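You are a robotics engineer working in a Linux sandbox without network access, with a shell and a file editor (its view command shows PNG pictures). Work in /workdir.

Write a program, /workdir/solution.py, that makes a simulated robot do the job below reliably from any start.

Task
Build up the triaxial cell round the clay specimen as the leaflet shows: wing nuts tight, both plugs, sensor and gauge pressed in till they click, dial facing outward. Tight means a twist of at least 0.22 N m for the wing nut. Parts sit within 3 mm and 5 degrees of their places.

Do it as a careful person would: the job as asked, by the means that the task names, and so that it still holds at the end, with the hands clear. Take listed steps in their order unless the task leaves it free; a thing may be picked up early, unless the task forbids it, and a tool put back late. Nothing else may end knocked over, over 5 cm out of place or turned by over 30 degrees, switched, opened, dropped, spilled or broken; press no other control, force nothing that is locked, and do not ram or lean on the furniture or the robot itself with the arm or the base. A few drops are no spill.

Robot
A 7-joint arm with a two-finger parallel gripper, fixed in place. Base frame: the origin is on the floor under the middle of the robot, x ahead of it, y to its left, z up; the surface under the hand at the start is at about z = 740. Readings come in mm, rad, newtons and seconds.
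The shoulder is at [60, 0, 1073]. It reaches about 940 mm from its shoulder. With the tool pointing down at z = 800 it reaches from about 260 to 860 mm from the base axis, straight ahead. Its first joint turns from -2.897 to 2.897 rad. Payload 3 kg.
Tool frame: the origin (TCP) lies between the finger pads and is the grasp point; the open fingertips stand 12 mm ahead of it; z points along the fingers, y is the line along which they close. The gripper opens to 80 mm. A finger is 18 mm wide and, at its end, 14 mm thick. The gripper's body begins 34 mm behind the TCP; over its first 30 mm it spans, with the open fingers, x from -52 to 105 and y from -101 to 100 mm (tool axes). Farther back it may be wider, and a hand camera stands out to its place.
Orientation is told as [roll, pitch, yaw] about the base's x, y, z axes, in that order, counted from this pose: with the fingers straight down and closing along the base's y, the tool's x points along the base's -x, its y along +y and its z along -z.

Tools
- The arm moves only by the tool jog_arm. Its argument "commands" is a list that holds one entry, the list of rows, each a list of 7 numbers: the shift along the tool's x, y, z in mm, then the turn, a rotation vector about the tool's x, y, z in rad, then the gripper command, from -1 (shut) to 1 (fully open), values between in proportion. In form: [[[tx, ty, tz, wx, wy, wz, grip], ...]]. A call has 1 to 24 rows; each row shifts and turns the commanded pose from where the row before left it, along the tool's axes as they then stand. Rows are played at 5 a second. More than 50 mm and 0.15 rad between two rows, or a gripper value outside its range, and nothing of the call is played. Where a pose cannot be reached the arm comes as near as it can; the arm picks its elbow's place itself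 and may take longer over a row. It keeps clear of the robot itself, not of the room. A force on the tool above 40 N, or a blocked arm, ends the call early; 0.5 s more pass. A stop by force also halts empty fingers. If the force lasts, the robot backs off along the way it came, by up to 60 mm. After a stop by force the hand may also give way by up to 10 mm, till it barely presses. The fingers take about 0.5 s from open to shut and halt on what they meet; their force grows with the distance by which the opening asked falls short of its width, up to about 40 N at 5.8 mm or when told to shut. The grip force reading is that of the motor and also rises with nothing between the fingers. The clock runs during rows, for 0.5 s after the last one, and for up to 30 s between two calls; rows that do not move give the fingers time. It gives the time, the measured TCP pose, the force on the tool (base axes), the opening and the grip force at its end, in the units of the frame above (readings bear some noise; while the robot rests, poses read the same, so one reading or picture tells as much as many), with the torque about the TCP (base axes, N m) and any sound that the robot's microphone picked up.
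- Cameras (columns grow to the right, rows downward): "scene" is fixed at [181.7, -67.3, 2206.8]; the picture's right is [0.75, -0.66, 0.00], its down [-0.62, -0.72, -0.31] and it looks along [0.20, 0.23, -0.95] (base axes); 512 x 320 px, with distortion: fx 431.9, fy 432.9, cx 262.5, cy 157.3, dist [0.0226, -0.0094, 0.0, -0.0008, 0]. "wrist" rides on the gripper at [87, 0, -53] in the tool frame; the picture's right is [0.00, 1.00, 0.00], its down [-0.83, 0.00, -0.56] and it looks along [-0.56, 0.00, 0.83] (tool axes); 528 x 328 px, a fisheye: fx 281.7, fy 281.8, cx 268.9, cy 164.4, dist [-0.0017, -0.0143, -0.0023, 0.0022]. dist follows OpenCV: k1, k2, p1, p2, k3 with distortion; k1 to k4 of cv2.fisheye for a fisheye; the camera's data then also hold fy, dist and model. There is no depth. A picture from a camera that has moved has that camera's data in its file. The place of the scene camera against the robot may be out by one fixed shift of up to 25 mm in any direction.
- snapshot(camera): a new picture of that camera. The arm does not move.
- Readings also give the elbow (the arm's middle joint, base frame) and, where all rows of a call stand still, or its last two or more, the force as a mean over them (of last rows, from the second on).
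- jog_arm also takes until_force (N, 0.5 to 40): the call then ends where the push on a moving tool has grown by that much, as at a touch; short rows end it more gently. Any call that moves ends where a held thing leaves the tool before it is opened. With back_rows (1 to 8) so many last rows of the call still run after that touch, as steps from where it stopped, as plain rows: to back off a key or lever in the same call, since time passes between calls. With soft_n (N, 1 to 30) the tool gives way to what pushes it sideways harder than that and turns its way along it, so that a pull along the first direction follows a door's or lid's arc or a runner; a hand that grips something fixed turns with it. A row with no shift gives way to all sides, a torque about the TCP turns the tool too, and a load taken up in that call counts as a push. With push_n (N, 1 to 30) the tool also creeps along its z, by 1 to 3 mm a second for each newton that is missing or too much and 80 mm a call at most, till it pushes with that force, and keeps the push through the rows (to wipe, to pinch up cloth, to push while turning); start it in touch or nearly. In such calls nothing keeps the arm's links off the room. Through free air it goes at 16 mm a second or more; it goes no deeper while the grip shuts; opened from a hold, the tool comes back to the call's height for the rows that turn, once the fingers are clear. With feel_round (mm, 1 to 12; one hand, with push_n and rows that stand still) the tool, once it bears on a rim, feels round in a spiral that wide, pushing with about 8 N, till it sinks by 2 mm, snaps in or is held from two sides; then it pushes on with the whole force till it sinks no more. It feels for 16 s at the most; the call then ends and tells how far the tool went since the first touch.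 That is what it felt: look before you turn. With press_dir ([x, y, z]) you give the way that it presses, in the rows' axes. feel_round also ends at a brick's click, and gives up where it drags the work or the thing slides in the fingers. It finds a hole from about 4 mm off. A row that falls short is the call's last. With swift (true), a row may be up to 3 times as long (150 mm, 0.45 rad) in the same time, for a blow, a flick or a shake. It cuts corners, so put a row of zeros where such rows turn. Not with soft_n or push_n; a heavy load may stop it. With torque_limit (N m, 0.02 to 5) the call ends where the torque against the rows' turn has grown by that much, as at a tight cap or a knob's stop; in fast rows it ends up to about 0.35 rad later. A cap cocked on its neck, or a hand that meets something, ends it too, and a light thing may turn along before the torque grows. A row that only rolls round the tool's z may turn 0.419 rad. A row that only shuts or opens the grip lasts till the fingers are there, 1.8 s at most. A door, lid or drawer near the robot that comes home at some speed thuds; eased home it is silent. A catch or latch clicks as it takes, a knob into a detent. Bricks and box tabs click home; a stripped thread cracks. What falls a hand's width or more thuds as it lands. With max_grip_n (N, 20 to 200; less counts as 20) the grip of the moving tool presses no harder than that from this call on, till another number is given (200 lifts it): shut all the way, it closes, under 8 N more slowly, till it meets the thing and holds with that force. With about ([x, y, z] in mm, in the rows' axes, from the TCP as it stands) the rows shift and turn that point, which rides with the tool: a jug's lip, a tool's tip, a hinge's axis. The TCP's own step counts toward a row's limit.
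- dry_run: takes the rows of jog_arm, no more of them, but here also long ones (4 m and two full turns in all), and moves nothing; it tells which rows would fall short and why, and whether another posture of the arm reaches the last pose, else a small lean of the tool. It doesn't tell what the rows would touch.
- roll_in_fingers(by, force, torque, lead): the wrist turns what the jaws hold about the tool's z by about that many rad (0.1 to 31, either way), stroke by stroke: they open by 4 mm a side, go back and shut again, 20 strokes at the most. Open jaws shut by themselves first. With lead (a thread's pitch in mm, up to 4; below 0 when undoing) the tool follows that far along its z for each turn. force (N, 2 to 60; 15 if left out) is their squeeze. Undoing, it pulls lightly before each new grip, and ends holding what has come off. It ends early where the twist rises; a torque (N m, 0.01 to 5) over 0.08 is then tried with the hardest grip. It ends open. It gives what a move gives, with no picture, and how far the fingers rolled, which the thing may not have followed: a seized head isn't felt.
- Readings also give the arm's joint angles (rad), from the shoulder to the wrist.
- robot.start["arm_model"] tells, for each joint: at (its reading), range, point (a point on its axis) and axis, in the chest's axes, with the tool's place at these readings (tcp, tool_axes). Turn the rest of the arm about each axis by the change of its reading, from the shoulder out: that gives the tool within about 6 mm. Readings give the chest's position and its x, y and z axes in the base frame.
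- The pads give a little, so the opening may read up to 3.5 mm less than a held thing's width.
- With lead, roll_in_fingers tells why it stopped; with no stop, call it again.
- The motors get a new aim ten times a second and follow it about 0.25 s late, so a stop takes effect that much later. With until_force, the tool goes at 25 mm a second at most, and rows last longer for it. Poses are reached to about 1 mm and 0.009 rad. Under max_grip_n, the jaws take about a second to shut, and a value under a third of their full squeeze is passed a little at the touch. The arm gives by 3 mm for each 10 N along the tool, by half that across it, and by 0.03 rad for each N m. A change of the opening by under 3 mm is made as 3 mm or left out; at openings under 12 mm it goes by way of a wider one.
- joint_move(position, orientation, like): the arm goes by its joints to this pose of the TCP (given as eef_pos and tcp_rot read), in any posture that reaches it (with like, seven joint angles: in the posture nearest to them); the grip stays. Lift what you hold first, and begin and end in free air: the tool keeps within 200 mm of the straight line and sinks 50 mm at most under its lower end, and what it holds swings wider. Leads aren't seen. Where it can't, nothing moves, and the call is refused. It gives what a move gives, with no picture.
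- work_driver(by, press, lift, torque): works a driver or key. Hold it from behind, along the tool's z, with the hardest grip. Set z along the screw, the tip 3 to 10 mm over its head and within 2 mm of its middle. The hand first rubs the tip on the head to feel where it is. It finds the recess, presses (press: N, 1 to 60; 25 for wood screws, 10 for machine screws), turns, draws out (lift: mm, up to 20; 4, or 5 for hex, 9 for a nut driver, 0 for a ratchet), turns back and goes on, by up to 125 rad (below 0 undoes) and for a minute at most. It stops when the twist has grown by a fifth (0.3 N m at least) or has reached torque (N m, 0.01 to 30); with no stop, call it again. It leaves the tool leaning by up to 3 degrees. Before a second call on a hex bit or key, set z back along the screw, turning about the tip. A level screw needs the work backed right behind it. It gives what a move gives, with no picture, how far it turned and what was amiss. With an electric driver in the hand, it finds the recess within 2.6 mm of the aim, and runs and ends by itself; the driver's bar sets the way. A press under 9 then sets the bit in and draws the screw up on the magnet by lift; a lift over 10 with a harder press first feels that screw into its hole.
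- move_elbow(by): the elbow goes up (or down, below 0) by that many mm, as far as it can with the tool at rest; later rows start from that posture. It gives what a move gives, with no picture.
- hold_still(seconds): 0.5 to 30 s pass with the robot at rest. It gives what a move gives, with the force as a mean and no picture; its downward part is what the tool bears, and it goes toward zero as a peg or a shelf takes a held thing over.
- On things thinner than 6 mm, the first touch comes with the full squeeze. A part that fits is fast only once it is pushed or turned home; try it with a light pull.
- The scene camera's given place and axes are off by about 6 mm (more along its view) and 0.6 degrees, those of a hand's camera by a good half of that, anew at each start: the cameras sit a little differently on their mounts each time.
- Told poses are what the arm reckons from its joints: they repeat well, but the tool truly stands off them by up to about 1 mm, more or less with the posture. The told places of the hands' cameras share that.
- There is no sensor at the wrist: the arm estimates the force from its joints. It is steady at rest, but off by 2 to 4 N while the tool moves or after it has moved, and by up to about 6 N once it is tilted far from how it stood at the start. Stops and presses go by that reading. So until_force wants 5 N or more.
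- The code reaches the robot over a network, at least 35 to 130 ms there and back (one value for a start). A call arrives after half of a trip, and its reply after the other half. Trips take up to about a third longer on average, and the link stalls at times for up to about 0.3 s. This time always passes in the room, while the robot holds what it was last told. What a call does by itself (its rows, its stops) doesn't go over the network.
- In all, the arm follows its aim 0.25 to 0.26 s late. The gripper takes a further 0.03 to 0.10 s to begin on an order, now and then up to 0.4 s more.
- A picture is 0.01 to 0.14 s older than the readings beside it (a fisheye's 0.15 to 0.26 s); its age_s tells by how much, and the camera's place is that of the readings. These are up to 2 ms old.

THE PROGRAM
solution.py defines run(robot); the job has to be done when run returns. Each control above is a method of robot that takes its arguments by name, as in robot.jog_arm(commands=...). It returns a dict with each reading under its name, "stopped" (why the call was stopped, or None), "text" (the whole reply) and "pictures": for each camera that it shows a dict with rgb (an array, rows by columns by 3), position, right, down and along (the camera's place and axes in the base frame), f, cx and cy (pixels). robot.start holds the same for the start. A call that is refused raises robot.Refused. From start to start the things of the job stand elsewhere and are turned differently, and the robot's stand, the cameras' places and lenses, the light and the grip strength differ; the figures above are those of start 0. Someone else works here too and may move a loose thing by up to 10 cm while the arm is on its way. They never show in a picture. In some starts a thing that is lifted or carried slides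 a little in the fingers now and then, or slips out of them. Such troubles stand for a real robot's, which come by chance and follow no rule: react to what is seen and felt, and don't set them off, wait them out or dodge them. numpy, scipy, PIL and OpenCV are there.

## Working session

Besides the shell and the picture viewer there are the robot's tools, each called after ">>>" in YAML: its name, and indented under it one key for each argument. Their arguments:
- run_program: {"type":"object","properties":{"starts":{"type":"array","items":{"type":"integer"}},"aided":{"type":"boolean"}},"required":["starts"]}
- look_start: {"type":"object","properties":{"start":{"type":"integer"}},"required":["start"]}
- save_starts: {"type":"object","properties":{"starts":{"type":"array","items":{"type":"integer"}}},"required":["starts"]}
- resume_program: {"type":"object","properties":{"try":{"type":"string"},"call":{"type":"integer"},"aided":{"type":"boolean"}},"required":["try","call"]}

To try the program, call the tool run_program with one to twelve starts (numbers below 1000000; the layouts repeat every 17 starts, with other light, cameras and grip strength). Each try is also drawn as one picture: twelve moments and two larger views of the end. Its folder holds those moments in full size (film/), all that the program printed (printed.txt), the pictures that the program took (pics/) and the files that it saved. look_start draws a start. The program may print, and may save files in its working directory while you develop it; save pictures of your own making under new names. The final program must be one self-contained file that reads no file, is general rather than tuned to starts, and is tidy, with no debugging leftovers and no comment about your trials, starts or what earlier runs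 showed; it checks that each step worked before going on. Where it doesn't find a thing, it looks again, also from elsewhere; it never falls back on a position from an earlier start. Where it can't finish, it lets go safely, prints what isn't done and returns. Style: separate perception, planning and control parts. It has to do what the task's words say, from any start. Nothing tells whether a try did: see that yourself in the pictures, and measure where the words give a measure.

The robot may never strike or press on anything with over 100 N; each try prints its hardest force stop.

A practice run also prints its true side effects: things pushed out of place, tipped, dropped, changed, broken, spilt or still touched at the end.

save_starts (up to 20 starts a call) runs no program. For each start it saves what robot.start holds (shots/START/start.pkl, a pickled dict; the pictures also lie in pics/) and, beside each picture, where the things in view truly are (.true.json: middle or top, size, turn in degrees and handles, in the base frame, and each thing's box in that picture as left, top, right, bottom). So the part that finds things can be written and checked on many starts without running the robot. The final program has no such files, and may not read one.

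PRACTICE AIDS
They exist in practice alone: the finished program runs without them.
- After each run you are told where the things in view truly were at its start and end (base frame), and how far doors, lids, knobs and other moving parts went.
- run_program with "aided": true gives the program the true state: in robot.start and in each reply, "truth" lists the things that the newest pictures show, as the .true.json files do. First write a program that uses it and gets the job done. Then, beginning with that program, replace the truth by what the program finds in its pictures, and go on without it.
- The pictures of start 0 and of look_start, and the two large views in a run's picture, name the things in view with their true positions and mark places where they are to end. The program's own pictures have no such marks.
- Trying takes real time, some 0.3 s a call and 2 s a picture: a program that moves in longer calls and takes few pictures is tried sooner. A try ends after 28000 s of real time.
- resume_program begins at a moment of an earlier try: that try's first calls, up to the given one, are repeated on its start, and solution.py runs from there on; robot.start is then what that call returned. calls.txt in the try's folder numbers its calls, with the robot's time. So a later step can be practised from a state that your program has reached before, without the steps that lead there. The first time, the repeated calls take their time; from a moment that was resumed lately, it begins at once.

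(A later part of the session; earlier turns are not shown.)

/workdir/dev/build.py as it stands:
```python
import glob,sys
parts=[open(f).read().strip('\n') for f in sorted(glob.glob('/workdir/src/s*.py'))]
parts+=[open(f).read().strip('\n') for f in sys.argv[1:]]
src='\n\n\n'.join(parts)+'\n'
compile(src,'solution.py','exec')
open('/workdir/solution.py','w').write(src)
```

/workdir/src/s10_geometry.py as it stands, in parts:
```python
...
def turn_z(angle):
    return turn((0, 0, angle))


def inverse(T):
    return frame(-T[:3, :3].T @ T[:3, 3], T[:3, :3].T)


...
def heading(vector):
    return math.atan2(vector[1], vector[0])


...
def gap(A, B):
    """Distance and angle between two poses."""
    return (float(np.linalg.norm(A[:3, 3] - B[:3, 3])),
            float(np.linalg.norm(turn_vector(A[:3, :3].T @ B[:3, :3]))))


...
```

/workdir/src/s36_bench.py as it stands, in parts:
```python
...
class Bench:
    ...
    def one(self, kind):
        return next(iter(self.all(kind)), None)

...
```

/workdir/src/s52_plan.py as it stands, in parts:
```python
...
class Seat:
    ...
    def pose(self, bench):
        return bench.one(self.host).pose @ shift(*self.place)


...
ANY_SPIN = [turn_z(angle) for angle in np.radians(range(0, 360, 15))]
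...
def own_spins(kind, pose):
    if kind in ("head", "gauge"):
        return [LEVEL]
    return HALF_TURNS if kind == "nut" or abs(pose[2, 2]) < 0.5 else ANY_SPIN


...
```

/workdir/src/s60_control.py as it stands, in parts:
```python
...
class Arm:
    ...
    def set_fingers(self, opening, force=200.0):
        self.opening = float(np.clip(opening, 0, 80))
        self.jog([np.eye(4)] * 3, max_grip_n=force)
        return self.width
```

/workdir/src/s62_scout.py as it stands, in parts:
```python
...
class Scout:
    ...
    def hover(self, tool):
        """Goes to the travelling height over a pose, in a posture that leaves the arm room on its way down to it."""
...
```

```bash
cd /workdir; cat src/s52_plan.py src/s60_control.py src/s62_scout.py
```

```text
# ============================================================================
# Planning, 4: the leaflet's steps, and the transfers that bring a part to its seat
# ============================================================================

class Seat:
    """A part's place on its host, the way it goes in, and how far over that place it is let go."""

    def __init__(self, name, kind, host, place, way, release=0.0):
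        self.name, self.kind, self.host, self.place, self.way, self.release = name, kind, host, place, way, release
        self.part = None

    def pose(self, bench):
        return bench.one(self.host).pose @ shift(*self.place)


def leaflet_seats():
    specimen, upper_disc, cap = PEDESTAL_TOP + DISC_THICK + np.cumsum([0, 76, DISC_THICK])
    wall = PLATE_TOP + RING_THICK
    head = wall + WALL_HEIGHT - HEAD_UNDER
    return [Seat("sealing ring", "ring", "base", (0, 0, PLATE_TOP), "drop", 17.0),
            Seat("lower disc", "disc", "base", (0, 0, PEDESTAL_TOP), "set"),
            Seat("specimen", "specimen", "base", (0, 0, specimen), "set"),
            Seat("upper disc", "disc", "base", (0, 0, upper_disc), "set"),
            Seat("loading cap", "cap", "base", (0, 0, cap), "set"),
            Seat("ball", "ball", "base", (0, 0, cap + 23), "drop", 3.5),
            Seat("cell wall", "wall", "base", (0, 0, wall), "slide"),
            Seat("cell head", "head", "base", (0, 0, head), "slide"),
            *[Seat(f"wing nut {k + 1}", "nut", "head", (*place, HEAD_TOP), "screw", 7.0) for k, place in enumerate(ROD_PLACES)],
            Seat("vent plug", "vent plug", "head", (*VENT_PLACE, HEAD_TOP - 8), "press"),
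            Seat("loading ram", "ram", "head", (0, 0, cap + 30 - head), "slide"),
            *[Seat(kind, kind, "base", (*place, PORT_TOP - 11), "press") for kind, place in PORT_PLACES.items()]]


ANY_SPIN = [turn_z(angle) for angle in np.radians(range(0, 360, 15))]
HALF_TURNS = ANY_SPIN[::12]
TOPPLING = [shift(z=9.5 * abs(math.sin(tilt))) @ turn_x(tilt) @ spin for tilt in (0.0, -0.22, 0.22) for spin in HALF_TURNS]
RACKED = {"vent plug": (3.5, 8.0), "red plug": (4.5, 11.0), "sensor": (4.5, 11.0), "gauge": (4.5, 11.0), "ram": (6.4, 20.0)}
SPARES = ((11.0, 0.0), (6.0, 4.0))
CRAMPED = np.array([np.inf, 12.0, 5.0, 1.5, 0.0])


class Stand:
    """A pose in which a part can be left, the spins about its z that make no difference, and the way it gets there."""

    def __init__(self, pose, spins, way="set", host=None, cost=0.0):
        self.pose, self.spins, self.way, self.host, self.cost = pose, spins, way, host, cost


def own_spins(kind, pose):
    if kind in ("head", "gauge"):
        return [LEVEL]
    return HALF_TURNS if kind == "nut" or abs(pose[2, 2]) < 0.5 else ANY_SPIN


class Transfer:
    """One pick and place. For each end: the part's pose, spun to suit the hold, and the opening of the free fingers."""

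    def __init__(self, hold, start, stand, end, cost):
        self.hold, self.stand, self.cost = hold, stand, cost
        (self.start, self.start_opening), (self.end, self.end_opening) = start, end


class Planner:
    """Finds the cheapest chain of transfers for a part, by way of free places on the bench and holes in the rack."""

    def __init__(self, space, bench, part):
        self.space, self.bench, self.part = space, bench, part
        self.start = Stand(part.pose, own_spins(part.kind, part.pose))
        usual, self.holds = holds_for(part)
        if self.holds:
            self.rate([self.start])
            fair = [self.holds[k] for k in np.argsort(self.start.arrivals)[:60] if np.isfinite(self.start.arrivals[k])]
            usual += [hold for hold in fair if hold.clears(part.shape)][:24]
        self.holds = usual

    def free_spots(self, count=4):
        """Open places on the bench that are in easy reach and not far from the part."""
        kinematics, others = self.space.kinematics, self.bench.besides(self.part)
        spots = np.mgrid[0:900:15, -900:900:15, TABLE_Z:TABLE_Z + 1].reshape(3, -1).T
        radii = np.linalg.norm(spots[:, :2] - kinematics.shoulder[:2], axis=1)
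        keep = (radii > 330) & (radii < 760) & (outside(self.bench.footprint, spots) < -0.7 * self.part.shape.size)
        spots, radii, room = spots[keep], radii[keep], np.inf
        for other in others:
            points = apply(other.pose, other.shape.skin[::3])
            apart = np.linalg.norm(spots[:, None, :2] - points[:, :2], axis=2) - np.maximum(points[:, 2] - TABLE_Z - 25, 0) / 2
            room = np.minimum(room, apart.min(1) - self.part.shape.size)
        costs = 0.1 * np.maximum(70 - room, 0) + np.abs(radii - 540) / 120
        costs += np.linalg.norm(spots - self.part.middle, axis=1) / 300 + np.where(room < 8, np.inf, 0)
        chosen = []
        while len(chosen) < count and np.isfinite(costs.min(initial=np.inf)):
            chosen.append((spots[costs.argmin()], 0.3 * costs.min()))
            costs[np.linalg.norm(spots - chosen[-1][0], axis=1) < 70] = np.inf
        return chosen

    def bench_stands(self):
        kind, stands = self.part.kind, []
        rests = [shift(z=-SHAPES[kind].skin[:, 2].min())] * (kind not in RACKED)
        if kind in RACKED and kind != "ram" or kind == "nut":
            rests += [lying(GRIPS[kind][2], roll) for roll in (0, math.pi)[:1 + (kind == "gauge")]]
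        if self.part.leaning:
            rests.append(raised(self.part.pose, -apply(self.part.pose, self.part.shape.skin)[:, 2].min()))
        for (spot, cost), rest in itertools.product(self.free_spots(), rests):
            middle = apply(rest, SHAPES[kind].middle) * (1, 1, 0)
            spins = TOPPLING if kind == "nut" and rest[2, 2] > 0.9 else own_spins(kind, rest)
            stands += [Stand(frame(spot) @ yaw @ frame(-middle) @ rest, spins, cost=cost)
                       for yaw in ([LEVEL] if spins is ANY_SPIN else ANY_SPIN[::2])]
        return stands

    def rack_stands(self):
        kind, rack = self.part.kind, self.bench.one("rack")
        if kind not in RACKED or rack is None:
            return []
        stands = [Stand(rack.pose @ shift(x, 0, RACK_TOP - RACKED[kind][1]) @ yaw, own_spins(kind, LEVEL), "slide", rack, 4.0)
                  for x, radius in RACK_HOLES if radius == RACKED[kind][0] for yaw in (ANY_SPIN if kind == "gauge" else [LEVEL])]
        others = [other for other in self.bench.besides(self.part) if other is not rack]
        return [stand for stand in stands if all(overlap(Thing(kind, stand.pose), other) < 0.01 for other in others)]

    def ease(self, tools, holds):
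        """For each tool pose, how hard it is for hand and arm to work there, and the opening that suits it."""
        space, costs, openings = self.space, np.full(len(tools), np.inf), np.zeros(len(tools))
        widths = np.array([hold.width for hold in holds])
        fine = (tools[:, 2, 2] < 0.1) & (np.linalg.norm(tools[:, :3, 3] - 207 * tools[:, :3, 2] - space.kinematics.shoulder, axis=1) < 810)
        for width, (spare, extra) in itertools.product(set(widths), SPARES):
            chosen = np.flatnonzero(fine & (widths == width) & (costs > extra))
            if len(chosen):
                opening = holds[chosen[0]].slack(spare)
                cost = extra + CRAMPED[space.grade(tools[chosen], np.vstack([finger_points(opening), finger_points(width)]))]
                openings[chosen[cost < costs[chosen]]] = opening
                costs[chosen] = np.minimum(costs[chosen], cost)
        chosen = np.flatnonzero(np.isfinite(costs))
        if len(chosen):
            q, room = space.kinematics.reach(tools[chosen])
            rises = space.cruise_lack(tools[chosen], finger_points(80)) + self.part.shape.size
            room = np.minimum(room, space.kinematics.solve(lifted(tools[chosen], rises), q, 15)[1])
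            azimuths = np.abs(q[:, 0])
            costs[chosen] += 25 * np.maximum(0.35 - room, 0) + 10 * np.maximum(azimuths - 1.6, 0) + 0.4 * np.abs(q[:, 4])
            costs[chosen[(room < 0.02) | (space.arm_lack(q) > -5)]] = np.inf
        return costs, openings

    def rate(self, stands):
        """For each stand and hold: the cost of working there, and the spin and the opening that go with it."""
        spins = [stand.pose @ np.array(stand.spins) for stand in stands]
        poses = np.array([hold.pose for hold in self.holds])
        tools = (np.concatenate(spins)[:, None] @ poses).reshape(-1, 4, 4)
        costs, openings = (values.reshape(-1, len(poses)) for values in self.ease(tools, self.holds * (len(tools) // len(poses))))
        first, columns = 0, np.arange(len(poses))
        for stand, choices in zip(stands, spins):
            best = first + costs[first:first + len(choices)].argmin(0)
            stand.costs, stand.ends = costs[best, columns], list(zip(choices[best - first], openings[best, columns]))
            stand.arrivals = stand.costs + [hold.cost for hold in self.holds] + stand.cost + 12
            stand.arrivals[[stand.host is not None and not hold.exact for hold in self.holds]] = np.inf
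            first += len(choices)

    def first_transfer(self, goal=None, shunned=()):
        """The first transfer on the way to the goal, or to any other place if there is no goal. None if there is none."""
        start = self.start
        self.rate([start] + [goal] * bool(goal))
        for tool in shunned:
            start.costs = start.costs + [15 * (gap(pose @ hold.pose, tool)[1] < 0.4) for hold, (pose, _) in zip(self.holds, start.ends)]
        stands, further = [goal] * bool(goal), [0.0] * bool(goal)
        if not goal or (start.costs + goal.arrivals).min() > 26:
            stops = self.bench_stands() + self.rack_stands()
            if stops:
                self.rate(stops)
                stands, further = stands + stops, further + list(self.remaining(stops, goal))
        if not stands:
            return None
        totals = start.costs + np.array([stand.arrivals + cost for stand, cost in zip(stands, further)])
        k, h = np.unravel_index(totals.argmin(), totals.shape)
        return Transfer(self.holds[h], start.ends[h], stands[k], stands[k].ends[h], totals[k, h]) if np.isfinite(totals[k, h]) else None

    @staticmethod
    def remaining(stops, goal):
        """For each stop, the cost of the rest of the way: by one more transfer or up to three."""
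        if not goal:
            return np.zeros(len(stops))
        costs, arrivals = np.array([stop.costs for stop in stops]), np.array([stop.arrivals for stop in stops])
        rest = (costs + goal.arrivals).min(1)
        for _ in range(2):
            rest = np.minimum(rest, (costs + (arrivals + rest[:, None]).min(0)).min(1))
        return rest


def goal_of(seat, bench):
    spins = [LEVEL] if seat.kind in ("head", "gauge") else ANY_SPIN
    return Stand(raised(seat.pose(bench), seat.release), spins, seat.way, bench.one(seat.host))
# ============================================================================
# Control, 1: moving the hand and working the fingers
# ============================================================================

class Trouble(Exception):
    """A step did not go as meant."""


class Unreachable(Trouble):
    """The arm cannot get to a pose."""


class Arm:
    """Turns wishes about the tool's pose into calls on the robot, and keeps the last reading."""

    def __init__(self, robot):
        self.robot, self.reading = robot, robot.start
        self.aim, self.opening, self.heard = self.pose, 80.0, ""

    @property
    def pose(self):
        return pose_of(self.reading)

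    @property
    def joints(self):
        return np.array(self.reading["joint angles"])

    @property
    def width(self):
        return self.reading["width"]

    def call(self, name, **arguments):
        self.reading = getattr(self.robot, name)(**arguments)
        self.heard += self.reading["text"]
        return self.reading

    def rows(self, steps):
        return [[*map(float, step[:3, 3]), *map(float, turn_vector(step)), self.opening / 40 - 1] for step in steps]

    def can_follow(self, poses):
        """Asks the robot whether it would reach all these poses, one after the other."""
        poses = [self.aim, poses[0], *poses[1:-2:1 + len(poses) // 20], *poses[-2:]]
        try:
            reply = self.robot.dry_run(commands=[self.rows(inverse(a) @ b for a, b in zip(poses, poses[1:]))])
        except self.robot.Refused:
            return False
        return "would fall short" not in reply

    def take_posture(self, pose, joints):
        try:
            self.call("joint_move", position=pose[:3, 3].tolist(), orientation=orientation_of(pose).tolist(),
                      like=joints.tolist())
        except self.robot.Refused as refusal:
            raise Unreachable("the arm has no posture for that pose") from refusal
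        self.aim = self.pose

    def jog(self, steps, **options):
        """Plays relative steps, each a frame in the tool's axes. Tells whether something stopped them."""
        rows, stopped = self.rows(steps), False
        for first in range(0, len(rows), 24):
            reading = self.call("jog_arm", commands=[rows[first:first + 24]], **options)
            stopped = bool(reading["stopped"]) or "out of reach" in reading["text"]
            if stopped:
                break
        self._track(functools.reduce(np.matmul, steps, self.aim), stopped)
        return stopped

    def _track(self, end, stopped):
        """Reckons where the commanded pose lies now. The readings scatter about it, so they only draw it along."""
        measured = self.pose
        if stopped:
            way = unit(end[:3, 3] - self.aim[:3, 3])
            end = frame(self.aim[:3, 3] + way * (way @ (measured[:3, 3] - self.aim[:3, 3])), end[:3, :3])
        distance, angle = gap(end, measured)
        self.aim = frame(between(end, measured, 1.0 if distance > 1.5 else 0.2)[:3, 3],
                         between(end, measured, 1.0 if angle > 0.012 else 0.1)[:3, :3])

    def follow(self, goals, pace=45.0, **options):
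        """Goes through the poses in straight lines, gently at both ends. Tells whether something stopped it."""
        corners = [self.aim] + list(goals)
        lengths = [max(distance, 330 * angle, 1e-3) for distance, angle in map(gap, corners, corners[1:])]
        marks = np.cumsum([0] + lengths)
        done, stride, poses = 0.0, min(pace, 8.0), corners[:1]
        while done < marks[-1] - 1e-6:
            left = marks[-1] - done
            stride = min(pace, 1.6 * stride, max(6.0, 0.6 * left))
            done = min(marks[-1], done + stride)
            k = min(len(lengths), int(np.searchsorted(marks, done - 1e-9))) - 1
            poses.append(between(corners[k], corners[k + 1], (done - marks[k]) / lengths[k]))
        return self.jog([inverse(a) @ b for a, b in zip(poses, poses[1:])], **options)

    def move(self, *goals, pace=45.0):
        """A move through free air, which must arrive."""
        stopped = self.follow(goals, pace)
        distance, angle = gap(self.pose, goals[-1])
        if stopped or distance > 8 or angle > 0.05:
            raise Trouble("the arm did not arrive")

    def feel(self, goal, force=5.0, pace=3.0):
        """Goes toward the goal till the tool meets something. Tells whether it did."""
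        return self.follow([goal], pace, until_force=force)

    def rest(self, seconds=0.5):
        return self.call("hold_still", seconds=seconds)

    def set_fingers(self, opening, force=200.0):
        self.opening = float(np.clip(opening, 0, 80))
        self.jog([np.eye(4)] * 3, max_grip_n=force)
        return self.width
# ============================================================================
# Control, 2: travelling over the bench and looking at it
# ============================================================================

class Scout:
    """Takes the hand from place to place, takes pictures and keeps the belief about the bench up to date."""

    def __init__(self, robot):
        self.arm, self.kinematics = Arm(robot), Kinematics(robot.start)
        self.bench = Bench(Camera(robot.start["pictures"]["wrist"], self.arm.pose))
        self.held, self.grasp = None, np.eye(4)

    def space(self, without=None):
        """The room round the hand. The less is known of the bench, the higher the hand keeps."""
        missing = self.bench.missing()
        headroom = max([80.0] + [float(np.ptp(SHAPES[kind].skin[:, 2])) for kind in missing])
        return Space(self.kinematics, [t for t in self.bench.things if t not in (self.held, without)], headroom)

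    def carried(self):
        load = [apply(inverse(self.grasp), self.held.shape.skin)] if self.held else []
        return np.vstack([finger_points(self.arm.width)] + load)

    def travel(self, goal):
        """Goes to the goal by a way that the arm says it can follow, if need be from an easier posture."""
        space = self.space()
        for fresh in (False, True):
            if fresh:
                self.ease(space, goal)
            for route in routes(space, self.arm.joints, self.arm.aim, goal, self.carried()):
                if self.arm.can_follow(route):
                    return self.arm.move(*route)
        raise Unreachable("there is no way there")

    def hover(self, tool):
        """Goes to the travelling height over a pose, in a posture that leaves the arm room on its way down to it."""
        space = self.space()
        over = raised(tool, space.cruise_lack([tool], self.carried())[0])
        self.travel(over)
        (now, room), (best, _) = self.kinematics.solve([tool], self.arm.joints, 12, 0.0), self.kinematics.reach([tool])
        if room[0] < 0 or space.arm_lack(now)[0] > max(-10, space.arm_lack(best)[0] + 3):
            high = raised(over, 60)
            self.arm.follow([high])
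            self.arm.take_posture(high, self.kinematics.solve([high], best)[0][0])
            self.arm.move(over)

    def ease(self, space, goal):
        """Goes high over the bench and takes up the posture there that suits the goal."""
        azimuth = self.kinematics.azimuth(self.arm.aim[:3, 3])
        place = self.kinematics.around(azimuth, 480, TABLE_Z + 500)
        self.arm.follow([raised(self.arm.aim, space.cruise_lack([self.arm.aim], self.carried())[0])])
        self.arm.follow([raised(self.arm.aim, place[2] - self.arm.aim[2, 3] - 150), frame(place, self.arm.aim[:3, :3])])
        if self.arm.pose[2, 3] < place[2] - 60:
            raise Trouble("the arm cannot rise")
        high = frame(place) @ turn_z(azimuth - self.kinematics.azimuth(goal[:3, 3])) @ frame(axes=goal[:3, :3])
        self.arm.take_posture(high, self.kinematics.reach([high])[0][0])

    def look(self):
        self.arm.rest()
        rgb = self.arm.robot.snapshot(camera="wrist")["pictures"]["wrist"]["rgb"]
        load = Thing(self.held.kind, self.arm.pose @ inverse(self.grasp)) if self.held else None
        return Picture(self.bench.camera, rgb, self.arm.pose, self.arm.width, load)

    def look_from(self, views):
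        """Pictures from those of the views that the arm can get to."""
        pictures = []
        for view in views:
            with contextlib.suppress(Unreachable):
                self.travel(view)
                pictures.append(self.look())
        return pictures

    def look_at(self, spots, side=0.0):
        space = self.space()
        views = [close_view(space, stop, side) for stop in tour(spots, self.arm.aim[:3, 3])]
        return self.look_from([view for view in views if view is not None])

    def survey(self):
        """Calibrates the camera and finds all things: first from high up, then from close by."""
        bench, kinematics = self.bench, self.kinematics
        pictures = self.look_from(ring_of_views(kinematics, np.radians(range(90, 9, -20)), 380, -0.2))
        fingers = pictures[-1:]
        for opening in (50, 22):
            self.arm.set_fingers(opening)
            fingers.append(self.look())
        self.arm.set_fingers(80)
        bench.calibrate_by_fingers(fingers)
        pictures += self.look_from(ring_of_views(kinematics, np.radians(range(-10, -71, -20)), 380, -0.2))
        bench.find(["base"], pictures, kinematics.shoulder, 850)
        middle = kinematics.azimuth(bench.one("base").middle) if bench.things else 0.0
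        sweep = np.radians(range(-53, 60, 15) if bench.things else range(-90, 91, 15))
        pictures += self.look_from(ring_of_views(kinematics, middle + sweep, 590, 0.0))
        bench.things.clear()
        bench.find(["base"], pictures, kinematics.shoulder, 850)
        if not bench.things:
            raise Trouble("the cell's base is nowhere to be seen")
        bench.calibrate_by_base(fingers, pictures)
        centre = bench.one("base").pose[:3, 3]
        bench.find(bench.missing(), pictures, centre, 700)
        small = [thing for thing in bench.things if thing.kind not in FURNISHINGS]
        spots = [np.r_[thing.middle[:2], TABLE_Z] for thing in small]
        pictures += self.look_at(spots)
        bench.calibrate_by_all(fingers, pictures)
        bench.things = [thing for thing in bench.things if thing.kind in FURNISHINGS]
        bench.find(bench.missing(), pictures, centre, 700)
        bench.footprint = [Thing(thing.kind, thing.pose) for thing in bench.things]

    def seek(self, kind):
        """Looks for a missing thing: round the place where it was last seen, and then all over the bench."""
        bench, known = self.bench, len(self.bench.things)
        self.arm.set_fingers(80)
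        grid = np.mgrid[-60:1000:130, -1000:1000:130, TABLE_Z:TABLE_Z + 1].reshape(3, -1).T
        rounds = [(grid[outside(bench.footprint, grid) < 70], self.kinematics.shoulder, 950)]
        if kind in bench.last_seen:
            last = np.r_[bench.last_seen[kind][:2], TABLE_Z]
            rounds.insert(0, (last + 75 * circle(4), last, 190))
        for spots, centre, reach in rounds:
            bench.find([kind], self.look_at([spot for spot in spots if 240 < self.kinematics.radius(spot) < 950]), centre, reach)
            if len(bench.things) > known:
                return bench.things[-1]
        raise Trouble(f"the {kind} is nowhere to be seen")
```

```bash
cd /workdir; cat src/s64_fitter.py src/s66_job.py dev/hook.py dev/lib.py; cat dev/cfg.json; cat dev/both.sh; cat dev/v9.py
```

```text
# ============================================================================
# Control, 3: taking a part and putting it somewhere
# ============================================================================

class Fitter(Scout):
    """Carries out transfers. Each end of one is looked at first, and each step is checked by feel."""

    def rise(self):
        """Goes straight up to the travelling height."""
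        self.arm.follow([raised(self.arm.aim, self.space().cruise_lack([self.arm.aim], self.carried())[0])], pace=20)

    def lower(self, tool, beyond=0.0, force=5.0):
        """Goes straight down to the pose, or a little beyond it, till something is met. Gives the height that is left."""
        left = self.arm.aim[2, 3] - tool[2, 3]
        if left < 25 or not self.arm.feel(raised(tool, 14), 8.0, 5.0):
            self.arm.feel(raised(tool, -beyond), force, 2.0)
        return self.arm.pose[2, 3] - tool[2, 3]

    def line_up(self, tool, height):
        """Stands the hand so high over the pose. It comes there from above, so that small corrections are not lost."""
        if self.arm.aim[2, 3] - tool[2, 3] < height + 4:
            self.arm.move(raised(self.arm.aim, tool[2, 3] + height + 4 - self.arm.aim[2, 3]))
        self.arm.move(raised(tool, self.arm.aim[2, 3] - tool[2, 3] - 2), raised(tool, height), pace=25)

    def pick(self, part, transfer):
        """Takes the part, if a close look shows it where the transfer expects it. Tells whether it did."""
        arm, hold, expected = self.arm, transfer.hold, part.pose
        grasp = inverse(part.pose) @ transfer.start @ hold.pose
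        arm.set_fingers(80)
        self.hover(part.pose @ grasp)
        pictures = []
        for _ in range(2):
            pictures.append(self.look())
            if not self.bench.confirm(part, pictures):
                self.bench.lose(part)
                return False
            distance, angle = gap(expected @ grasp, part.pose @ grasp)
            if distance > 4 or angle > 0.12:
                return False
            points = np.vstack([HAND_POINTS, finger_points(80)])
            height = max(30.0, self.space().lack([part.pose @ grasp], points, 7)[0] + 8) - 4 * (len(pictures) - 1)
            self.line_up(part.pose @ grasp, height)
        arm.set_fingers(transfer.start_opening)
        left = self.lower(part.pose @ grasp)
        if left > 2.5:
            raise Trouble(f"something is in the way of the fingers at the {part.kind}")
        if arm.reading["stopped"]:
            arm.follow([raised(arm.aim, 1.2)])
        width = arm.set_fingers(HELD_FROM_INSIDE.get(part.kind, 0.0), GENTLE.get(part.kind, 200.0))
        if not hold.takes(width):
            arm.set_fingers(transfer.start_opening)
            raise Trouble(f"the fingers did not get the {part.kind}")
        self.held, self.grip_width = part, width
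        self.grasp = centred(inverse(part.pose) @ arm.pose, grasp)
        part.racked = False
        self.rise()
        self.check_load()
        return True

    def check_load(self):
        """The fingers close in, or spread, when the part has left them."""
        if abs(self.arm.width - self.grip_width) > 3 and not 4 < self.arm.width < 68:
            part, self.held = self.held, None
            part.pose = frame(self.arm.pose[:3, 3])
            self.bench.lose(part)
            raise Trouble(f"the {part.kind} slipped out of the fingers")

    def place(self, transfer):
        """Brings the held part to the transfer's stand and lets go of it there."""
        stand, part = transfer.stand, self.held
        before = stand.host.pose if stand.host else LEVEL
        self.hover(transfer.end @ self.grasp)
        self.check_load()
        change = LEVEL
        if stand.host:
            if not self.bench.confirm(stand.host, [self.look()]):
                raise Trouble(f"the {stand.host.kind} is not where it was")
            change = stand.host.pose @ inverse(before)
        tool = change @ transfer.end @ self.grasp
        self.line_up(tool, self.arm.aim[2, 3] - tool[2, 3] - 4)
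        getattr(self, "put_" + stand.way)(tool)
        part.pose, part.racked = change @ stand.pose, bool(stand.host) and stand.host.kind == "rack"
        self.let_go(transfer.end_opening)

    def let_go(self, opening):
        if self.held and (self.held.kind in HELD_FROM_INSIDE or self.arm.opening < opening):
            self.arm.set_fingers(opening if self.held.kind in HELD_FROM_INSIDE else max(opening, self.arm.width + 5))
        self.held = None
        self.rise()

    def put_set(self, tool):
        left = self.lower(tool, 5)
        if abs(left) > 3.5:
            raise Trouble(f"the {self.held.kind} does not come to rest at its height")

    def put_drop(self, tool):
        if self.lower(tool) > 3:
            raise Trouble(f"something is in the way of the {self.held.kind}")

    def feel_round(self, reach=4.0, push=10.0):
        down = self.arm.aim[:3, :3].T @ -UP
        self.arm.jog([LEVEL] * 3, push_n=push, feel_round=reach, press_dir=down.tolist())

    def put_slide(self, tool, short=2.5):
        """Lowers the part into or over its host. Where it stands on a rim, it feels round for the way in."""
        left = self.lower(tool, 4)
        for _ in range(2):
            if left > short:
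                self.feel_round()
                tool = frame((*self.arm.aim[:2, 3], tool[2, 3]), tool[:3, :3])
                left = self.lower(tool, 4)
        if not -3.5 < left <= short:
            raise Trouble(f"the {self.held.kind} does not go in")

    def put_press(self, tool):
        self.put_slide(tool, 6.0)
        self.arm.heard = ""
        self.arm.feel(raised(self.arm.aim, -14), 32.0, 1.5)
        if "click" not in self.arm.heard:
            raise Trouble(f"the {self.held.kind} did not click")

    def put_screw(self, tool):
        left = self.lower(tool, 4)
        self.roll(20, 0.12)

    def roll(self, angle, torque):
        reading = self.arm.call("roll_in_fingers", by=angle, lead=1.25, force=30, torque=torque)
        self.arm.aim, self.arm.opening = self.arm.pose, self.arm.width
        return reading


def centred(measured, meant):
    """The grasp as measured, but for what the closing fingers set right: they draw the part to their middle."""
    error = inverse(meant) @ measured
    return meant @ frame(error[:3, 3] * (1, 0, 1)) @ turn(turn_vector(error) * (0, 1, 0))
# ============================================================================
# Control, 4: the job
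# ============================================================================

class Job(Fitter):
    def __init__(self, robot):
        super().__init__(robot)
        self.seats = leaflet_seats()

    def fit(self, seat):
        for _ in range(8):
            part = self.bench.loose(seat.kind) or self.seek(seat.kind)
            goal = goal_of(seat, self.bench)
            transfer = Planner(self.space(part), self.bench, part).first_transfer(goal)
            if transfer is None:
                raise Trouble(f"there is no way to take the {part.kind}")
            if not self.pick(part, transfer):
                continue
            self.place(transfer)
            if transfer.stand is goal:
                part.pose, part.fitted, seat.part = seat.pose(self.bench), True, part
                return
            part.merit += 1
        raise Trouble(f"the {seat.name} could not be fitted")

    def run(self):
        if not self.bench.things:
            self.survey()
        for seat in self.seats:
            if not seat.part:
                self.fit(seat)


def run(robot):
    Job(robot).run()
# ---- development only: logging and checkpoints
import pickle,json,os,time,traceback
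np.set_printoptions(precision=1,suppress=True,linewidth=200)
CFG=json.load(open('/workdir/dev/cfg.json'))
NAMES={'cell base':'base','red sealing ring':'ring','porous disc':'disc','clay specimen':'specimen','brass loading cap':'cap','steel ball':'ball','clear cell wall':'wall','blue cell head':'head','loading ram':'ram','wing nut':'nut','yellow vent plug':'vent plug','blue pressure sensor':'sensor','pressure gauge':'gauge','red blanking plug':'red plug','ball holder':'holder','ribbed parts board':'tray'}
LOG=open('log.txt','w'); STATE=dict(calls=0,truth=[],pics=0,job=None)
def log(*a): print(f"[{STATE['calls']}]",*a,file=LOG,flush=True)
class Spy:
    def __init__(s,r): s.r=r; s.start=r.start; s.Refused=r.Refused
    def __getattr__(s,n):
        def f(**k):
            STATE['calls']+=1; r=getattr(s.r,n)(**k)
            if n=='snapshot': STATE['truth']=r.get('truth',[]); STATE['pics']+=1
            elif n!='dry_run':
                extra=[l for l in r['text'].split('\n') if l and not l.startswith(('time_s','eef','tcp_','force','moment','width','gripper_f','joint','elbow','chest','mean f','mean m'))]
                if extra or len(k)>1 and 'max_grip_n' not in k: log('  ',n[:4],{a:b for a,b in k.items() if a not in('commands','press_dir','position','orientation','like')},np.array(r['eef_pos']),'F',r['force'],'w',r['width'],[e[:150] for e in extra])
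            return r
        return f
def err(t):
    c=[x for x in STATE['truth'] if NAMES.get(x['name'])==t.kind]
    if not c: return ''
    x=min(c,key=lambda x:np.linalg.norm(x['centre']-t.middle)); return f"true-belief {x['centre']-t.middle} tilt {x['tilt']} yaw {x['yaw']}"
def wrap_method(cls,name,before=None,after=None):
    old=getattr(cls,name)
    def new(s,*a,**k):
        if before: before(s,*a,**k)
        try: r=old(s,*a,**k)
        except Trouble as e:
            if not hasattr(e,'said'): e.said=1; log('TROUBLE',name,e); print('trouble:',name,e)
            raise
        if after: after(s,r,*a,**k)
        return r
    setattr(cls,name,new)
tl=lambda T:round(math.degrees(math.acos(max(-1,min(1,-T[2,2])))))
def _c0(s,t,p,*a): STATE['was']=t.pose
wrap_method(Bench,'confirm',_c0,lambda s,r,t,p,*a:log('confirm',t.kind,r,round(s.noted,2),'moved',t.pose[:3,3]-STATE['was'][:3,3],round(gap(t.pose,STATE['was'])[1],3),err(t)))
wrap_method(Fitter,'pick',lambda s,p,t:log('PICK',p.kind,p.middle,'cost',round(t.cost),'tilt',tl(t.start@t.hold.pose),tl(t.end@t.hold.pose),'->',t.stand.way,t.stand.host and t.stand.host.kind,'w',t.hold.width,t.hold.exact,t.start_opening),lambda s,r,p,t:log('picked',r,s.arm.width))
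wrap_method(Fitter,'place')
wrap_method(Fitter,'lower',None,lambda s,r,*a,**k:log('lower left',round(r,1),'xy off',(s.arm.pose-a[0])[:2,3]))
wrap_method(Scout,'seek',lambda s,k:(log('SEEK',k),print('seek',k)),lambda s,r,k:log('found',r.middle,r.merit,err(r)))
def _look(s,p):
    if p.load: log('in hand',p.load.kind,err(p.load))
    if CFG.get('save'): pickle.dump(dict(rgb=p.rgb,tool=p.tool,opening=p.opening,load=p.load and (p.load.kind,p.load.pose),things=[(t.kind,t.pose,t.fitted) for t in s.bench.things if t is not s.held],truth=STATE['truth'],mount=s.bench.camera.mount,grey=s.bench.camera.grey),open(f"look{STATE['calls']:04d}.pkl",'wb'))
wrap_method(Scout,'look',None,_look)
def checkpoint(s,name):
    b=s.bench; idx=lambda t:None if t is None else b.things.index(t)
    d=dict(things=[{k:v for k,v in vars(t).items() if k!='shape'} for t in b.things],foot=[(t.kind,t.pose) for t in b.footprint],cam=vars(b.camera),seats=[idx(x.part) for x in s.seats],aim=s.arm.aim,opening=s.arm.opening,kin=vars(s.kinematics),last=b.last_seen)
    pickle.dump(d,open(f"cp{STATE['calls']}.pkl",'wb')); log('CHECKPOINT',name,'t',s.arm.reading['time_s'],'cpu',round(time.process_time()))
wrap_method(Scout,'survey',None,lambda s,r:(log('survey missing',s.bench.missing(),' '.join(f'{t.kind[:4]}{t.merit:.2f}' for t in s.bench.things)),checkpoint(s,'survey')))
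wrap_method(Job,'fit',None,lambda s,r,seat:checkpoint(s,seat.name))
def restore(robot,path):
    d=pickle.load(open(path,'rb')); st=pickle.load(open('/workdir/shots/0/start.pkl','rb'))
    real=robot.start; robot.start=st; job=Job(robot); robot.start=real
    job.arm.reading=robot.hold_still(seconds=0.5); job.arm.aim,job.arm.opening=d['aim'],d['opening']
    b=job.bench; vars(b.camera).update(d['cam']); vars(job.kinematics).update(d['kin']); b.last_seen=d['last']
    for x in d['things']: t=Thing(x['kind'],x['pose']); vars(t).update(x); b.things.append(t)
    b.footprint=[Thing(*x) for x in d['foot']]
    for seat,k in zip(job.seats,d['seats']): seat.part=None if k is None else b.things[k]
    STATE['calls']=int(os.path.basename(path)[2:-4])+1
    return job
def run(robot):
    robot=Spy(robot)
    job=restore(robot,'/workdir/runs/'+CFG['resume']) if CFG.get('resume') else Job(robot)
    if CFG.get('only'): job.seats=[s for s in job.seats if s.kind in CFG['only'] or s.part]
    try: experiment(job) if 'experiment' in globals() else job.run()
    except Exception: print(traceback.format_exc()[-900:]); log(traceback.format_exc())
    print('calls',STATE['calls'],'pics',STATE['pics'],'cpu',round(time.process_time()),'t',job.arm.reading['time_s'])
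import glob,pickle,sys,time,os
for f in sorted(glob.glob('/workdir/src/s*.py')): exec(compile(open(f).read(),f,'exec'))
sys.path.insert(0,'/workdir/dev')
from sheet import sheet
np.set_printoptions(precision=2,suppress=True,linewidth=170)
def survey_of(n):
    shots,truth,start=pickle.load(open(glob.glob(f'/workdir/runs/*_start{n}/survey.pkl')[0],'rb'))
    cam=Camera(start['pictures']['wrist'],pose_of(start))
    return cam,{k:Picture(cam,d['rgb'],pose_of(l),l['width']) for k,l,d in shots},truth,start
NAMES={'cell base':'base','red sealing ring':'ring','porous disc':'disc','clay specimen':'specimen','brass loading cap':'cap','steel ball':'ball','clear cell wall':'wall','blue cell head':'head','loading ram':'ram','wing nut':'nut','yellow vent plug':'vent plug','blue pressure sensor':'sensor','pressure gauge':'gauge','red blanking plug':'red plug','ball holder':'holder','ribbed parts board':'tray'}
def true_things(truth):
    out=[]
    for t in truth:
        k=NAMES.get(t['name'])
        if k is None: continue
        c=np.array(t['centre']); y=math.radians(t['yaw']); sh=SHAPES[k]
        if t['tilt']>45: R=turn_z(y if k in('nut','gauge') else y-math.pi/2)@turn_x(math.pi/2)
        else: R=turn_z(y)
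        T=frame(c)@R@frame(-sh.middle)
        if any(o.kind==k and np.linalg.norm(o.middle-c)<5 for o in out): continue
        out.append(Thing(k,T))
    return out
STARTS=[n for n in range(51,68) if n!=64]
def crop(p,things,centre,half=30,scale=4,others=(),gain=1.3):
    c=p.project(np.array(centre)[None])[0]; M=np.array([[scale,0,scale*(half-c[0])],[0,scale,scale*(half-c[1])]])
    im=cv2.warpAffine(np.clip(p.rgb[:,:,::-1]*gain,0,255).astype(np.uint8),M,(int(2*half*scale),)*2,flags=cv2.INTER_CUBIC)
    for t in things:
        o=Outline(p,t,others)
        for u,v in o.pixels@M[:,:2].T+M[:,2]: cv2.circle(im,(int(round(u)),int(round(v))),0,(0,255,0),-1)
    return im
def label(im,s): cv2.putText(im,s,(3,12),0,0.42,(0,255,255),1); return im
def tour_of(n):
    d=pickle.load(open(sorted(glob.glob(f'/workdir/runs/*_start{n}/tour.pkl'))[-1],'rb'))
    cam=Camera(d['start']['pictures']['wrist'],pose_of(d['start'])); cam.mount,cam.grey=d['mount'],d['grey']
    b=Bench(cam); b.things=[Thing(*x) for x in d['things']]
    return b,[Picture(cam,*x) for x in d['pictures']],[Picture(cam,*x) for x in d['fingers']],d['start']
def truth_of(n):
    if n==64:
        L=[('cell base',397,402,837,-46),('red sealing ring',159,434,759,0),('porous disc',33,480,760,0),('porous disc',74,538,760,0),('clay specimen',645,231,778,0),('brass loading cap',215,289,750,0),('steel ball',327,153,747,0),('clear cell wall',272,554,812,0),('blue cell head',175,784,763,-82),('loading ram',486,299,778,0),('wing nut',609,279,749,-92),('wing nut',453,90,749,-3),('wing nut',527,107,749,-14),('wing nut',609,-49,749,-88),('yellow vent plug',361,119,748,-42),('blue pressure sensor',563,36,751,164),('pressure gauge',725,66,751,5)]
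        return true_things([dict(name=a,centre=(x,y,z),yaw=w,tilt=90*any(k in a for k in('nut','plug','sensor','gauge'))) for a,x,y,z,w in L])
    return true_things(pickle.load(open(glob.glob(f'/workdir/runs/*_start{n}/survey.pkl')[0],'rb'))[1])
def miss(t,T):
    c=[o for o in T if o.kind==t.kind]
    if not c: return None
    o=min(c,key=lambda o:np.linalg.norm((o.middle-t.middle)[:2]))
    ang=gap(o.pose,t.pose)[1] if t.kind in('head','base') else angle_between(o.pose[:3,2],t.pose[:3,2])
    return np.linalg.norm((o.middle-t.middle)[:2]),math.degrees(ang)
FAILS=[(51,'nut',821),(51,'red plug',657),(52,'nut',840),(52,'sensor',702),(53,'nut',423),(54,'gauge',733),(57,'nut',749),(58,'nut',708),(59,'nut',735),(60,'nut',567),(62,'nut',616),(62,'nut',511),(65,'nut',800),(65,'red plug',738),(65,'gauge',886),(65,'sensor',868),(66,'vent plug',659),(67,'nut',478)]
def scene(n,kind,r):
    b,P,F,start=tour_of(n); T=truth_of(n); kin=Kinematics(start)
    K=[Thing(*x) for x in pickle.load(open(f'/workdir/dev/found{n}.pkl','rb'))]
    if n in(62,66): K=[k for k in K if k.kind!='nut']+[t for t in T if t.kind=='nut']
    K=[k for k in K if k.kind!='ball']+[t for t in T if t.kind=='ball']
    b.things=K; b.footprint=[Thing(t.kind,t.pose) for t in K]
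    for seat in leaflet_seats():
        part=[t for t in b.all(seat.kind) if not t.fitted][0]
        if part.kind==kind and abs(kin.radius(part.middle)-r)<2: return b,kin,part,seat
        part.pose=seat.pose(b); part.fitted=True
def describe(t,kin):
    a,b=t.start@t.hold.pose,t.end@t.hold.pose
    tl=lambda T:round(math.degrees(math.acos(-T[2,2])))
    w={'set':'T','slide':'R'}.get(t.stand.way) if t.stand.host is None or t.stand.host.kind=='rack' else 'G'
    return f"{w}{tl(a)}/{tl(b)}"+('n' if abs(t.start_opening-t.hold.width)<9 or abs(t.end_opening-t.hold.width)<9 else '')
{"save":true}
export OMP_NUM_THREADS=1 OPENBLAS_NUM_THREADS=1; (python3 $1 51 52 53 54 55 56 57 58 64 > dev/o1.txt 2>&1 &  python3 $1 59 60 61 62 63 65 66 67 > dev/o2.txt 2>&1; wait); cat dev/o1.txt dev/o2.txt
exec(open('/workdir/dev/lib.py').read())
_search=search; LOG=[]
def search(*a):
    r=_search(*a); LOG.extend(r); return r
for n in map(int,sys.argv[1:]):
    b,P,F,start=tour_of(n); T=truth_of(n); t0=time.time(); LOG.clear()
    b.things=[t for t in b.things if t.kind in FURNISHINGS]
    b.find(b.missing(),P,b.one('base').pose[:3,3],700)
    out=[]; said=set()
    for e,t in LOG:
        m=miss(t,T)
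        if t in b.things:
            if t.kind in('ring','disc','cap','holder','specimen','head') and (m is None or m[0]<2 and m[1]<3) and e>0.5: continue
            roll=math.degrees(math.acos(min(1,abs(t.pose[2,1])))) if t.kind in('nut','gauge') else 0
            out.append(f'{t.kind[:4]} {e*100:.0f}'+('' if m is None or (m[0]<2.5 and m[1]<6) else f'[X {m[0]:.0f}mm {m[1]:.0f}d]')+(f'~{roll:.0f}' if roll>1 else '')+(f'/{m[0]:.1f}' if t.kind=='ball' and m else ''))
        elif all(overlap(t,o)<4 for o in b.things if o.kind!='gauge' or t.kind!='gauge') and t.kind not in said and t.kind!='head' and e>0.5*min([v for v,o in LOG if o in b.things and o.kind==t.kind]+[1]): out.append(f'({t.kind[:4]} {e*100:.0f})'); said.add(t.kind)
    print(n,round(time.time()-t0),b.missing() or '',' '.join(out))
    pickle.dump([(t.kind,t.pose) for t in b.things],open(f'/workdir/dev/found{n}.pkl','wb'))
```

```bash
cd /workdir; cat runs/027_start64/log.txt | tail -30; ls runs/027_start64 | head -30; tail -12 runs/027_start64/calls.txt | cut -c1-300
```

```text
[131] lower left -0.2 xy off [ 0.3 -0.3]
[133] picked True 65.3
[136]    join {} [ 166.5  467.5 1239.8] F [-1.0, 0.5, -0.3] w 65.3 []
[136] TROUBLE place there is no way there
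[136] Traceback (most recent call last):
  File "solution.py", line 2244, in run
    try: experiment(job) if 'experiment' in globals() else job.run()
                                                           ~~~~~~~^^
  File "solution.py", line 2173, in run
    self.fit(seat)
    ~~~~~~~~^^^^^^
  File "solution.py", line 2206, in new
    try: r=old(s,*a,**k)
           ~~~^^^^^^^^^^
  File "solution.py", line 2161, in fit
    self.place(transfer)
    ~~~~~~~~~~^^^^^^^^^^
  File "solution.py", line 2206, in new
    try: r=old(s,*a,**k)
           ~~~^^^^^^^^^^
  File "solution.py", line 2077, in place
    self.hover(transfer.end @ self.grasp)
    ~~~~~~~~~~^^^^^^^^^^^^^^^^^^^^^^^^^^^
  File "solution.py", line 1921, in hover
    self.travel(over)
    ~~~~~~~~~~~^^^^^^
  File "solution.py", line 1915, in travel
    raise Unreachable("there is no way there")
<run_path>.Unreachable: there is no way there

calls.txt
cp119.pkl
film
film.png
log.txt
look0004.pkl
look0008.pkl
look0012.pkl
look0016.pkl
look0020.pkl
look0023.pkl
look0026.pkl
look0031.pkl
look0035.pkl
look0039.pkl
look0043.pkl
look0047.pkl
look0051.pkl
look0055.pkl
look0059.pkl
look0063.pkl
look0067.pkl
look0071.pkl
look0075.pkl
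look0079.pkl
look0083.pkl
look0087.pkl
look0091.pkl
look0095.pkl
look0099.pkl
125 176.3 s jog_arm
126 177.4 s hold_still
127 177.4 s snapshot
128 178.3 s jog_arm
129 179.6 s jog_arm
130 180.8 s jog_arm
131 183.0 s jog_arm
132 188.9 s jog_arm
133 190.9 s jog_arm
134 191.8 s jog_arm
135 194.9 s jog_arm
136 199.1 s joint_move
```

```bash
cd /workdir; bash dev/both.sh dev/v9.py
```

```text
51 31  vent 48 red  46 gaug 41 sens 37 (gaug 34) nut 40 nut 38 nut 35 nut 23 wall 15 ram 32 ball 30/1.2 (ball 18)
52 33  gaug 51 red  48 vent 40 sens 39 (gaug 33) nut 48 nut 38 nut 37 wall 21 nut 20 (nut 18) ram 31 ball 31/2.1
53 31  gaug 48[X 1mm 177d] sens 46 red  39 (gaug 37) vent 37 nut 45 nut 35 nut 29 nut 20~19 (nut 19) wall 17 ram 25 ball 38/1.4
54 32  vent 46 sens 45 red  45 gaug 45 (gaug 32) nut 43 nut 42 nut 35 nut 32 wall 17 ram 22 ball 22/1.5 (ball 13)
55 31  gaug 46 red  45 vent 39 sens 31 (gaug 27) nut 35 nut 30 nut 28 nut 26 (nut 17) wall 14 ram 27 ball 33/0.5
56 32  gaug 51 vent 44 red  41 sens 37 (gaug 28) nut 47 nut 43 nut 30 nut 24 wall 22 ram 39 ball 29/0.3
57 33  gaug 54 vent 53 red  49 sens 43 (gaug 32) nut 40 nut 40 nut 33 nut 31[X 1mm 8d]~8 wall 20 ram 43 ball 22/0.3 (ball 15)
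58 32  gaug 43 red  36 sens 36 vent 33 (gaug 25) nut 42 nut 38 nut 35 nut 27 wall 11 ram 33 ball 35/1.6
64 31  sens 62 red  50 gaug 48 vent 34 (gaug 33) (vent 19) nut 40 nut 36 nut 34 nut 29 wall 19 ram 30 ball 38/0.6
59 31  red  48 vent 41 hold 37 sens 36[X 1mm 90d] gaug 18~17 (gaug 13) nut 37 nut 35 nut 34 nut 32 wall 16 ram 25 ball 25/0.4 (ball 15)
60 34  gaug 56 vent 51 red  48 sens 44 (gaug 32) nut 44 nut 43 nut 42 nut 26 wall 24 ram 39 ball 29/1.7
61 31  vent 49 gaug 47 sens 46 red  34 (gaug 30) nut 39 nut 38 nut 35 nut 23 (nut 14) wall 11 ram 30 ball 30/2.2 (ball 18)
62 31  vent 43 red  38 sens 36 gaug 26~9 (gaug 20) nut 46 nut 42 nut 26 nut 13[X 83mm 52d] wall 11 (nut 11) ram 29 ball 35/1.4 (ball 20)
63 29  gaug 45 red  33 vent 30 (gaug 27) sens 26 (vent 18) nut 38 nut 29 nut 26 nut 24 (nut 18) wall 8 ram 20 ball 41/2.0
65 31  vent 51 gaug 41 red  34 sens 30 (gaug 30) nut 35 nut 35 nut 30 wall 18 nut 9[X 156mm 33d] (nut 9) ram 29 ball 21[X 156mm 0d]/156.5 (ball 19)
66 33 ['nut'] gaug 43 red  37 sens 32 (gaug 28) vent 23 nut 45 nut 34 nut 30 wall 8 ram 18 ball 33/1.4 (ball 17)
67 33  gaug 54 (disc 45) vent 45 sens 43 red  35 (gaug 35) nut 44 nut 39 nut 37 nut 35 wall 20 (nut 19) ram 27 (ram 16) ball 33/0.9
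```

```bash
cd /workdir; python3 - <<'EOF'
import re
p='src/s52_plan.py'; s=open(p).read()
s=s.replace('''class Transfer:
    """One pick''','''def respun(part, like):
    """Of the poses in which the part would look the same, the one that is nearest to the given one."""
    spins = own_spins(part.kind, part.pose)
    if spins is ANY_SPIN:
        spins = [turn_z(heading(part.pose[:3, :3].T @ like[:3, 0]))]
    return min((part.pose @ spin for spin in spins), key=lambda pose: gap(pose, like)[1])


class Transfer:
    """One pick''')
open(p,'w').write(s)
p='src/s64_fitter.py'; s=open(p).read()
s=s.replace('''        arm, hold, expected = self.arm, transfer.hold, part.pose
        grasp = inverse(part.pose) @ transfer.start @ hold.pose
        arm.set_fingers(80)
        self.hover(part.pose @ grasp)''','''        arm, hold, expected = self.arm, transfer.hold, transfer.start
        grasp = hold.pose
        arm.set_fingers(80)
        self.hover(expected @ grasp)''')
s=s.replace('''            distance, angle = gap(expected @ grasp''','''            part.pose = respun(part, expected)
            distance, angle = gap(expected @ grasp''')
open(p,'w').write(s)
EOF
echo '{"resume":"027_start64/cp119.pkl","save":true}' > dev/cfg.json; python3 dev/build.py dev/hook.py
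```

```text
(no output)
```

>>> resume_program:
  try: "027_start64"
  call: 119
  aided: true

```text
start 64: the program ran to its end; ended at 291 s after 108 calls; force stops 0; side effects: none; picture: runs/028_start64/film.png
truly, at the start (base frame, mm): cell base middle [397.0, 402.0, 837.0], turned -46.0 degrees; red sealing ring middle [159.0, 434.0, 759.0], turned -36.0 degrees; porous disc middle [33.0, 480.0, 760.0], turned -36.0 degrees; clay specimen middle [645.0, 231.0, 778.0], turned -134.0 degrees; porous disc middle [74.0, 538.0, 760.0], turned -36.0 degrees; brass loading cap middle [215.0, 289.0, 750.0], turned -118.0 degrees; steel ball middle [327.0, 153.0, 747.0], turned 178.0 degrees; clear cell wall middle [272.0, 554.0, 812.0], turned -87.0 degrees; blue cell head middle [175.0, 784.0, 763.0], turned -82.0 degrees; loading ram middle [486.0, 299.0, 778.0], turned -24.0 degrees; wing nut middle [609.0, 279.0, 749.0], turned -92.0 degrees; wing nut middle [453.0, 90.0, 749.0], turned -3.0 degrees; wing nut middle [527.0, 107.0, 749.0], turned -14.0 degrees; wing nut middle [609.0, -49.0, 749.0], turned -88.0 degrees; yellow vent plug middle [361.0, 119.0, 748.0], turned -42.0 degrees; blue pressure sensor middle [563.0, 36.0, 751.0], turned 164.0 degrees
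truly, at the end (base frame, mm): cell base middle [397.0, 402.0, 837.0], turned -46.0 degrees; red sealing ring middle [413.0, 422.0, 771.0], turned 56.0 degrees; porous disc middle [416.0, 421.0, 876.0], turned 83.0 degrees; clay specimen middle [417.0, 420.0, 835.0], turned -76.0 degrees; brass loading cap middle [216.0, 289.0, 750.0], turned -112.0 degrees; steel ball middle [327.0, 153.0, 747.0], turned 178.0 degrees; clear cell wall middle [272.0, 554.0, 812.0], turned -87.0 degrees; blue cell head middle [175.0, 784.0, 763.0], turned -82.0 degrees; loading ram middle [486.0, 299.0, 778.0], turned -24.0 degrees; wing nut middle [609.0, 279.0, 749.0], turned -92.0 degrees; wing nut middle [453.0, 90.0, 749.0], turned -3.0 degrees; wing nut middle [527.0, 107.0, 749.0], turned -14.0 degrees; wing nut middle [609.0, -49.0, 749.0], turned -88.0 degrees; yellow vent plug middle [361.0, 119.0, 748.0], turned -42.0 degrees; blue pressure sensor middle [563.0, 36.0, 751.0], turned 164.0 degrees; pressure gauge middle [725.0, 66.0, 751.0], turned 5.0 degrees
trouble: pick the cap slipped out of the fingers
Traceback (most recent call last):
  File "solution.py", line 2253, in run
    try: experiment(job) if 'experiment' in globals() else job.run()
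                                                           ~~~~~~~^^
  File "solution.py", line 2182, in run
    self.fit(seat)
    ~~~~~~~~^^^^^^
  File "solution.py", line 2215, in new
    try: r=old(s,*a,**k)
           ~~~^^^^^^^^^^
  File "solution.py", line 2168, in fit
    if not self.pick(part, transfer):
           ~~~~~~~~~^^^^^^^^^^^^^^^^
  File "solution.py", line 2215, in new
    try: r=old(s,*a,**k)
           ~~~^^^^^^^^^^
  File "solution.py", line 2071, in pick
    self.check_load()
    ~~~~~~~~~~~~~~~^^
  File "solution.py", line 2080, in check_load
    raise Trouble(f"the {part.kind} slipped out of the fingers")
<run_path>.Trouble: the cap slipped out of the fingers

calls 227 pics 14 cpu 5 t 291.4
```

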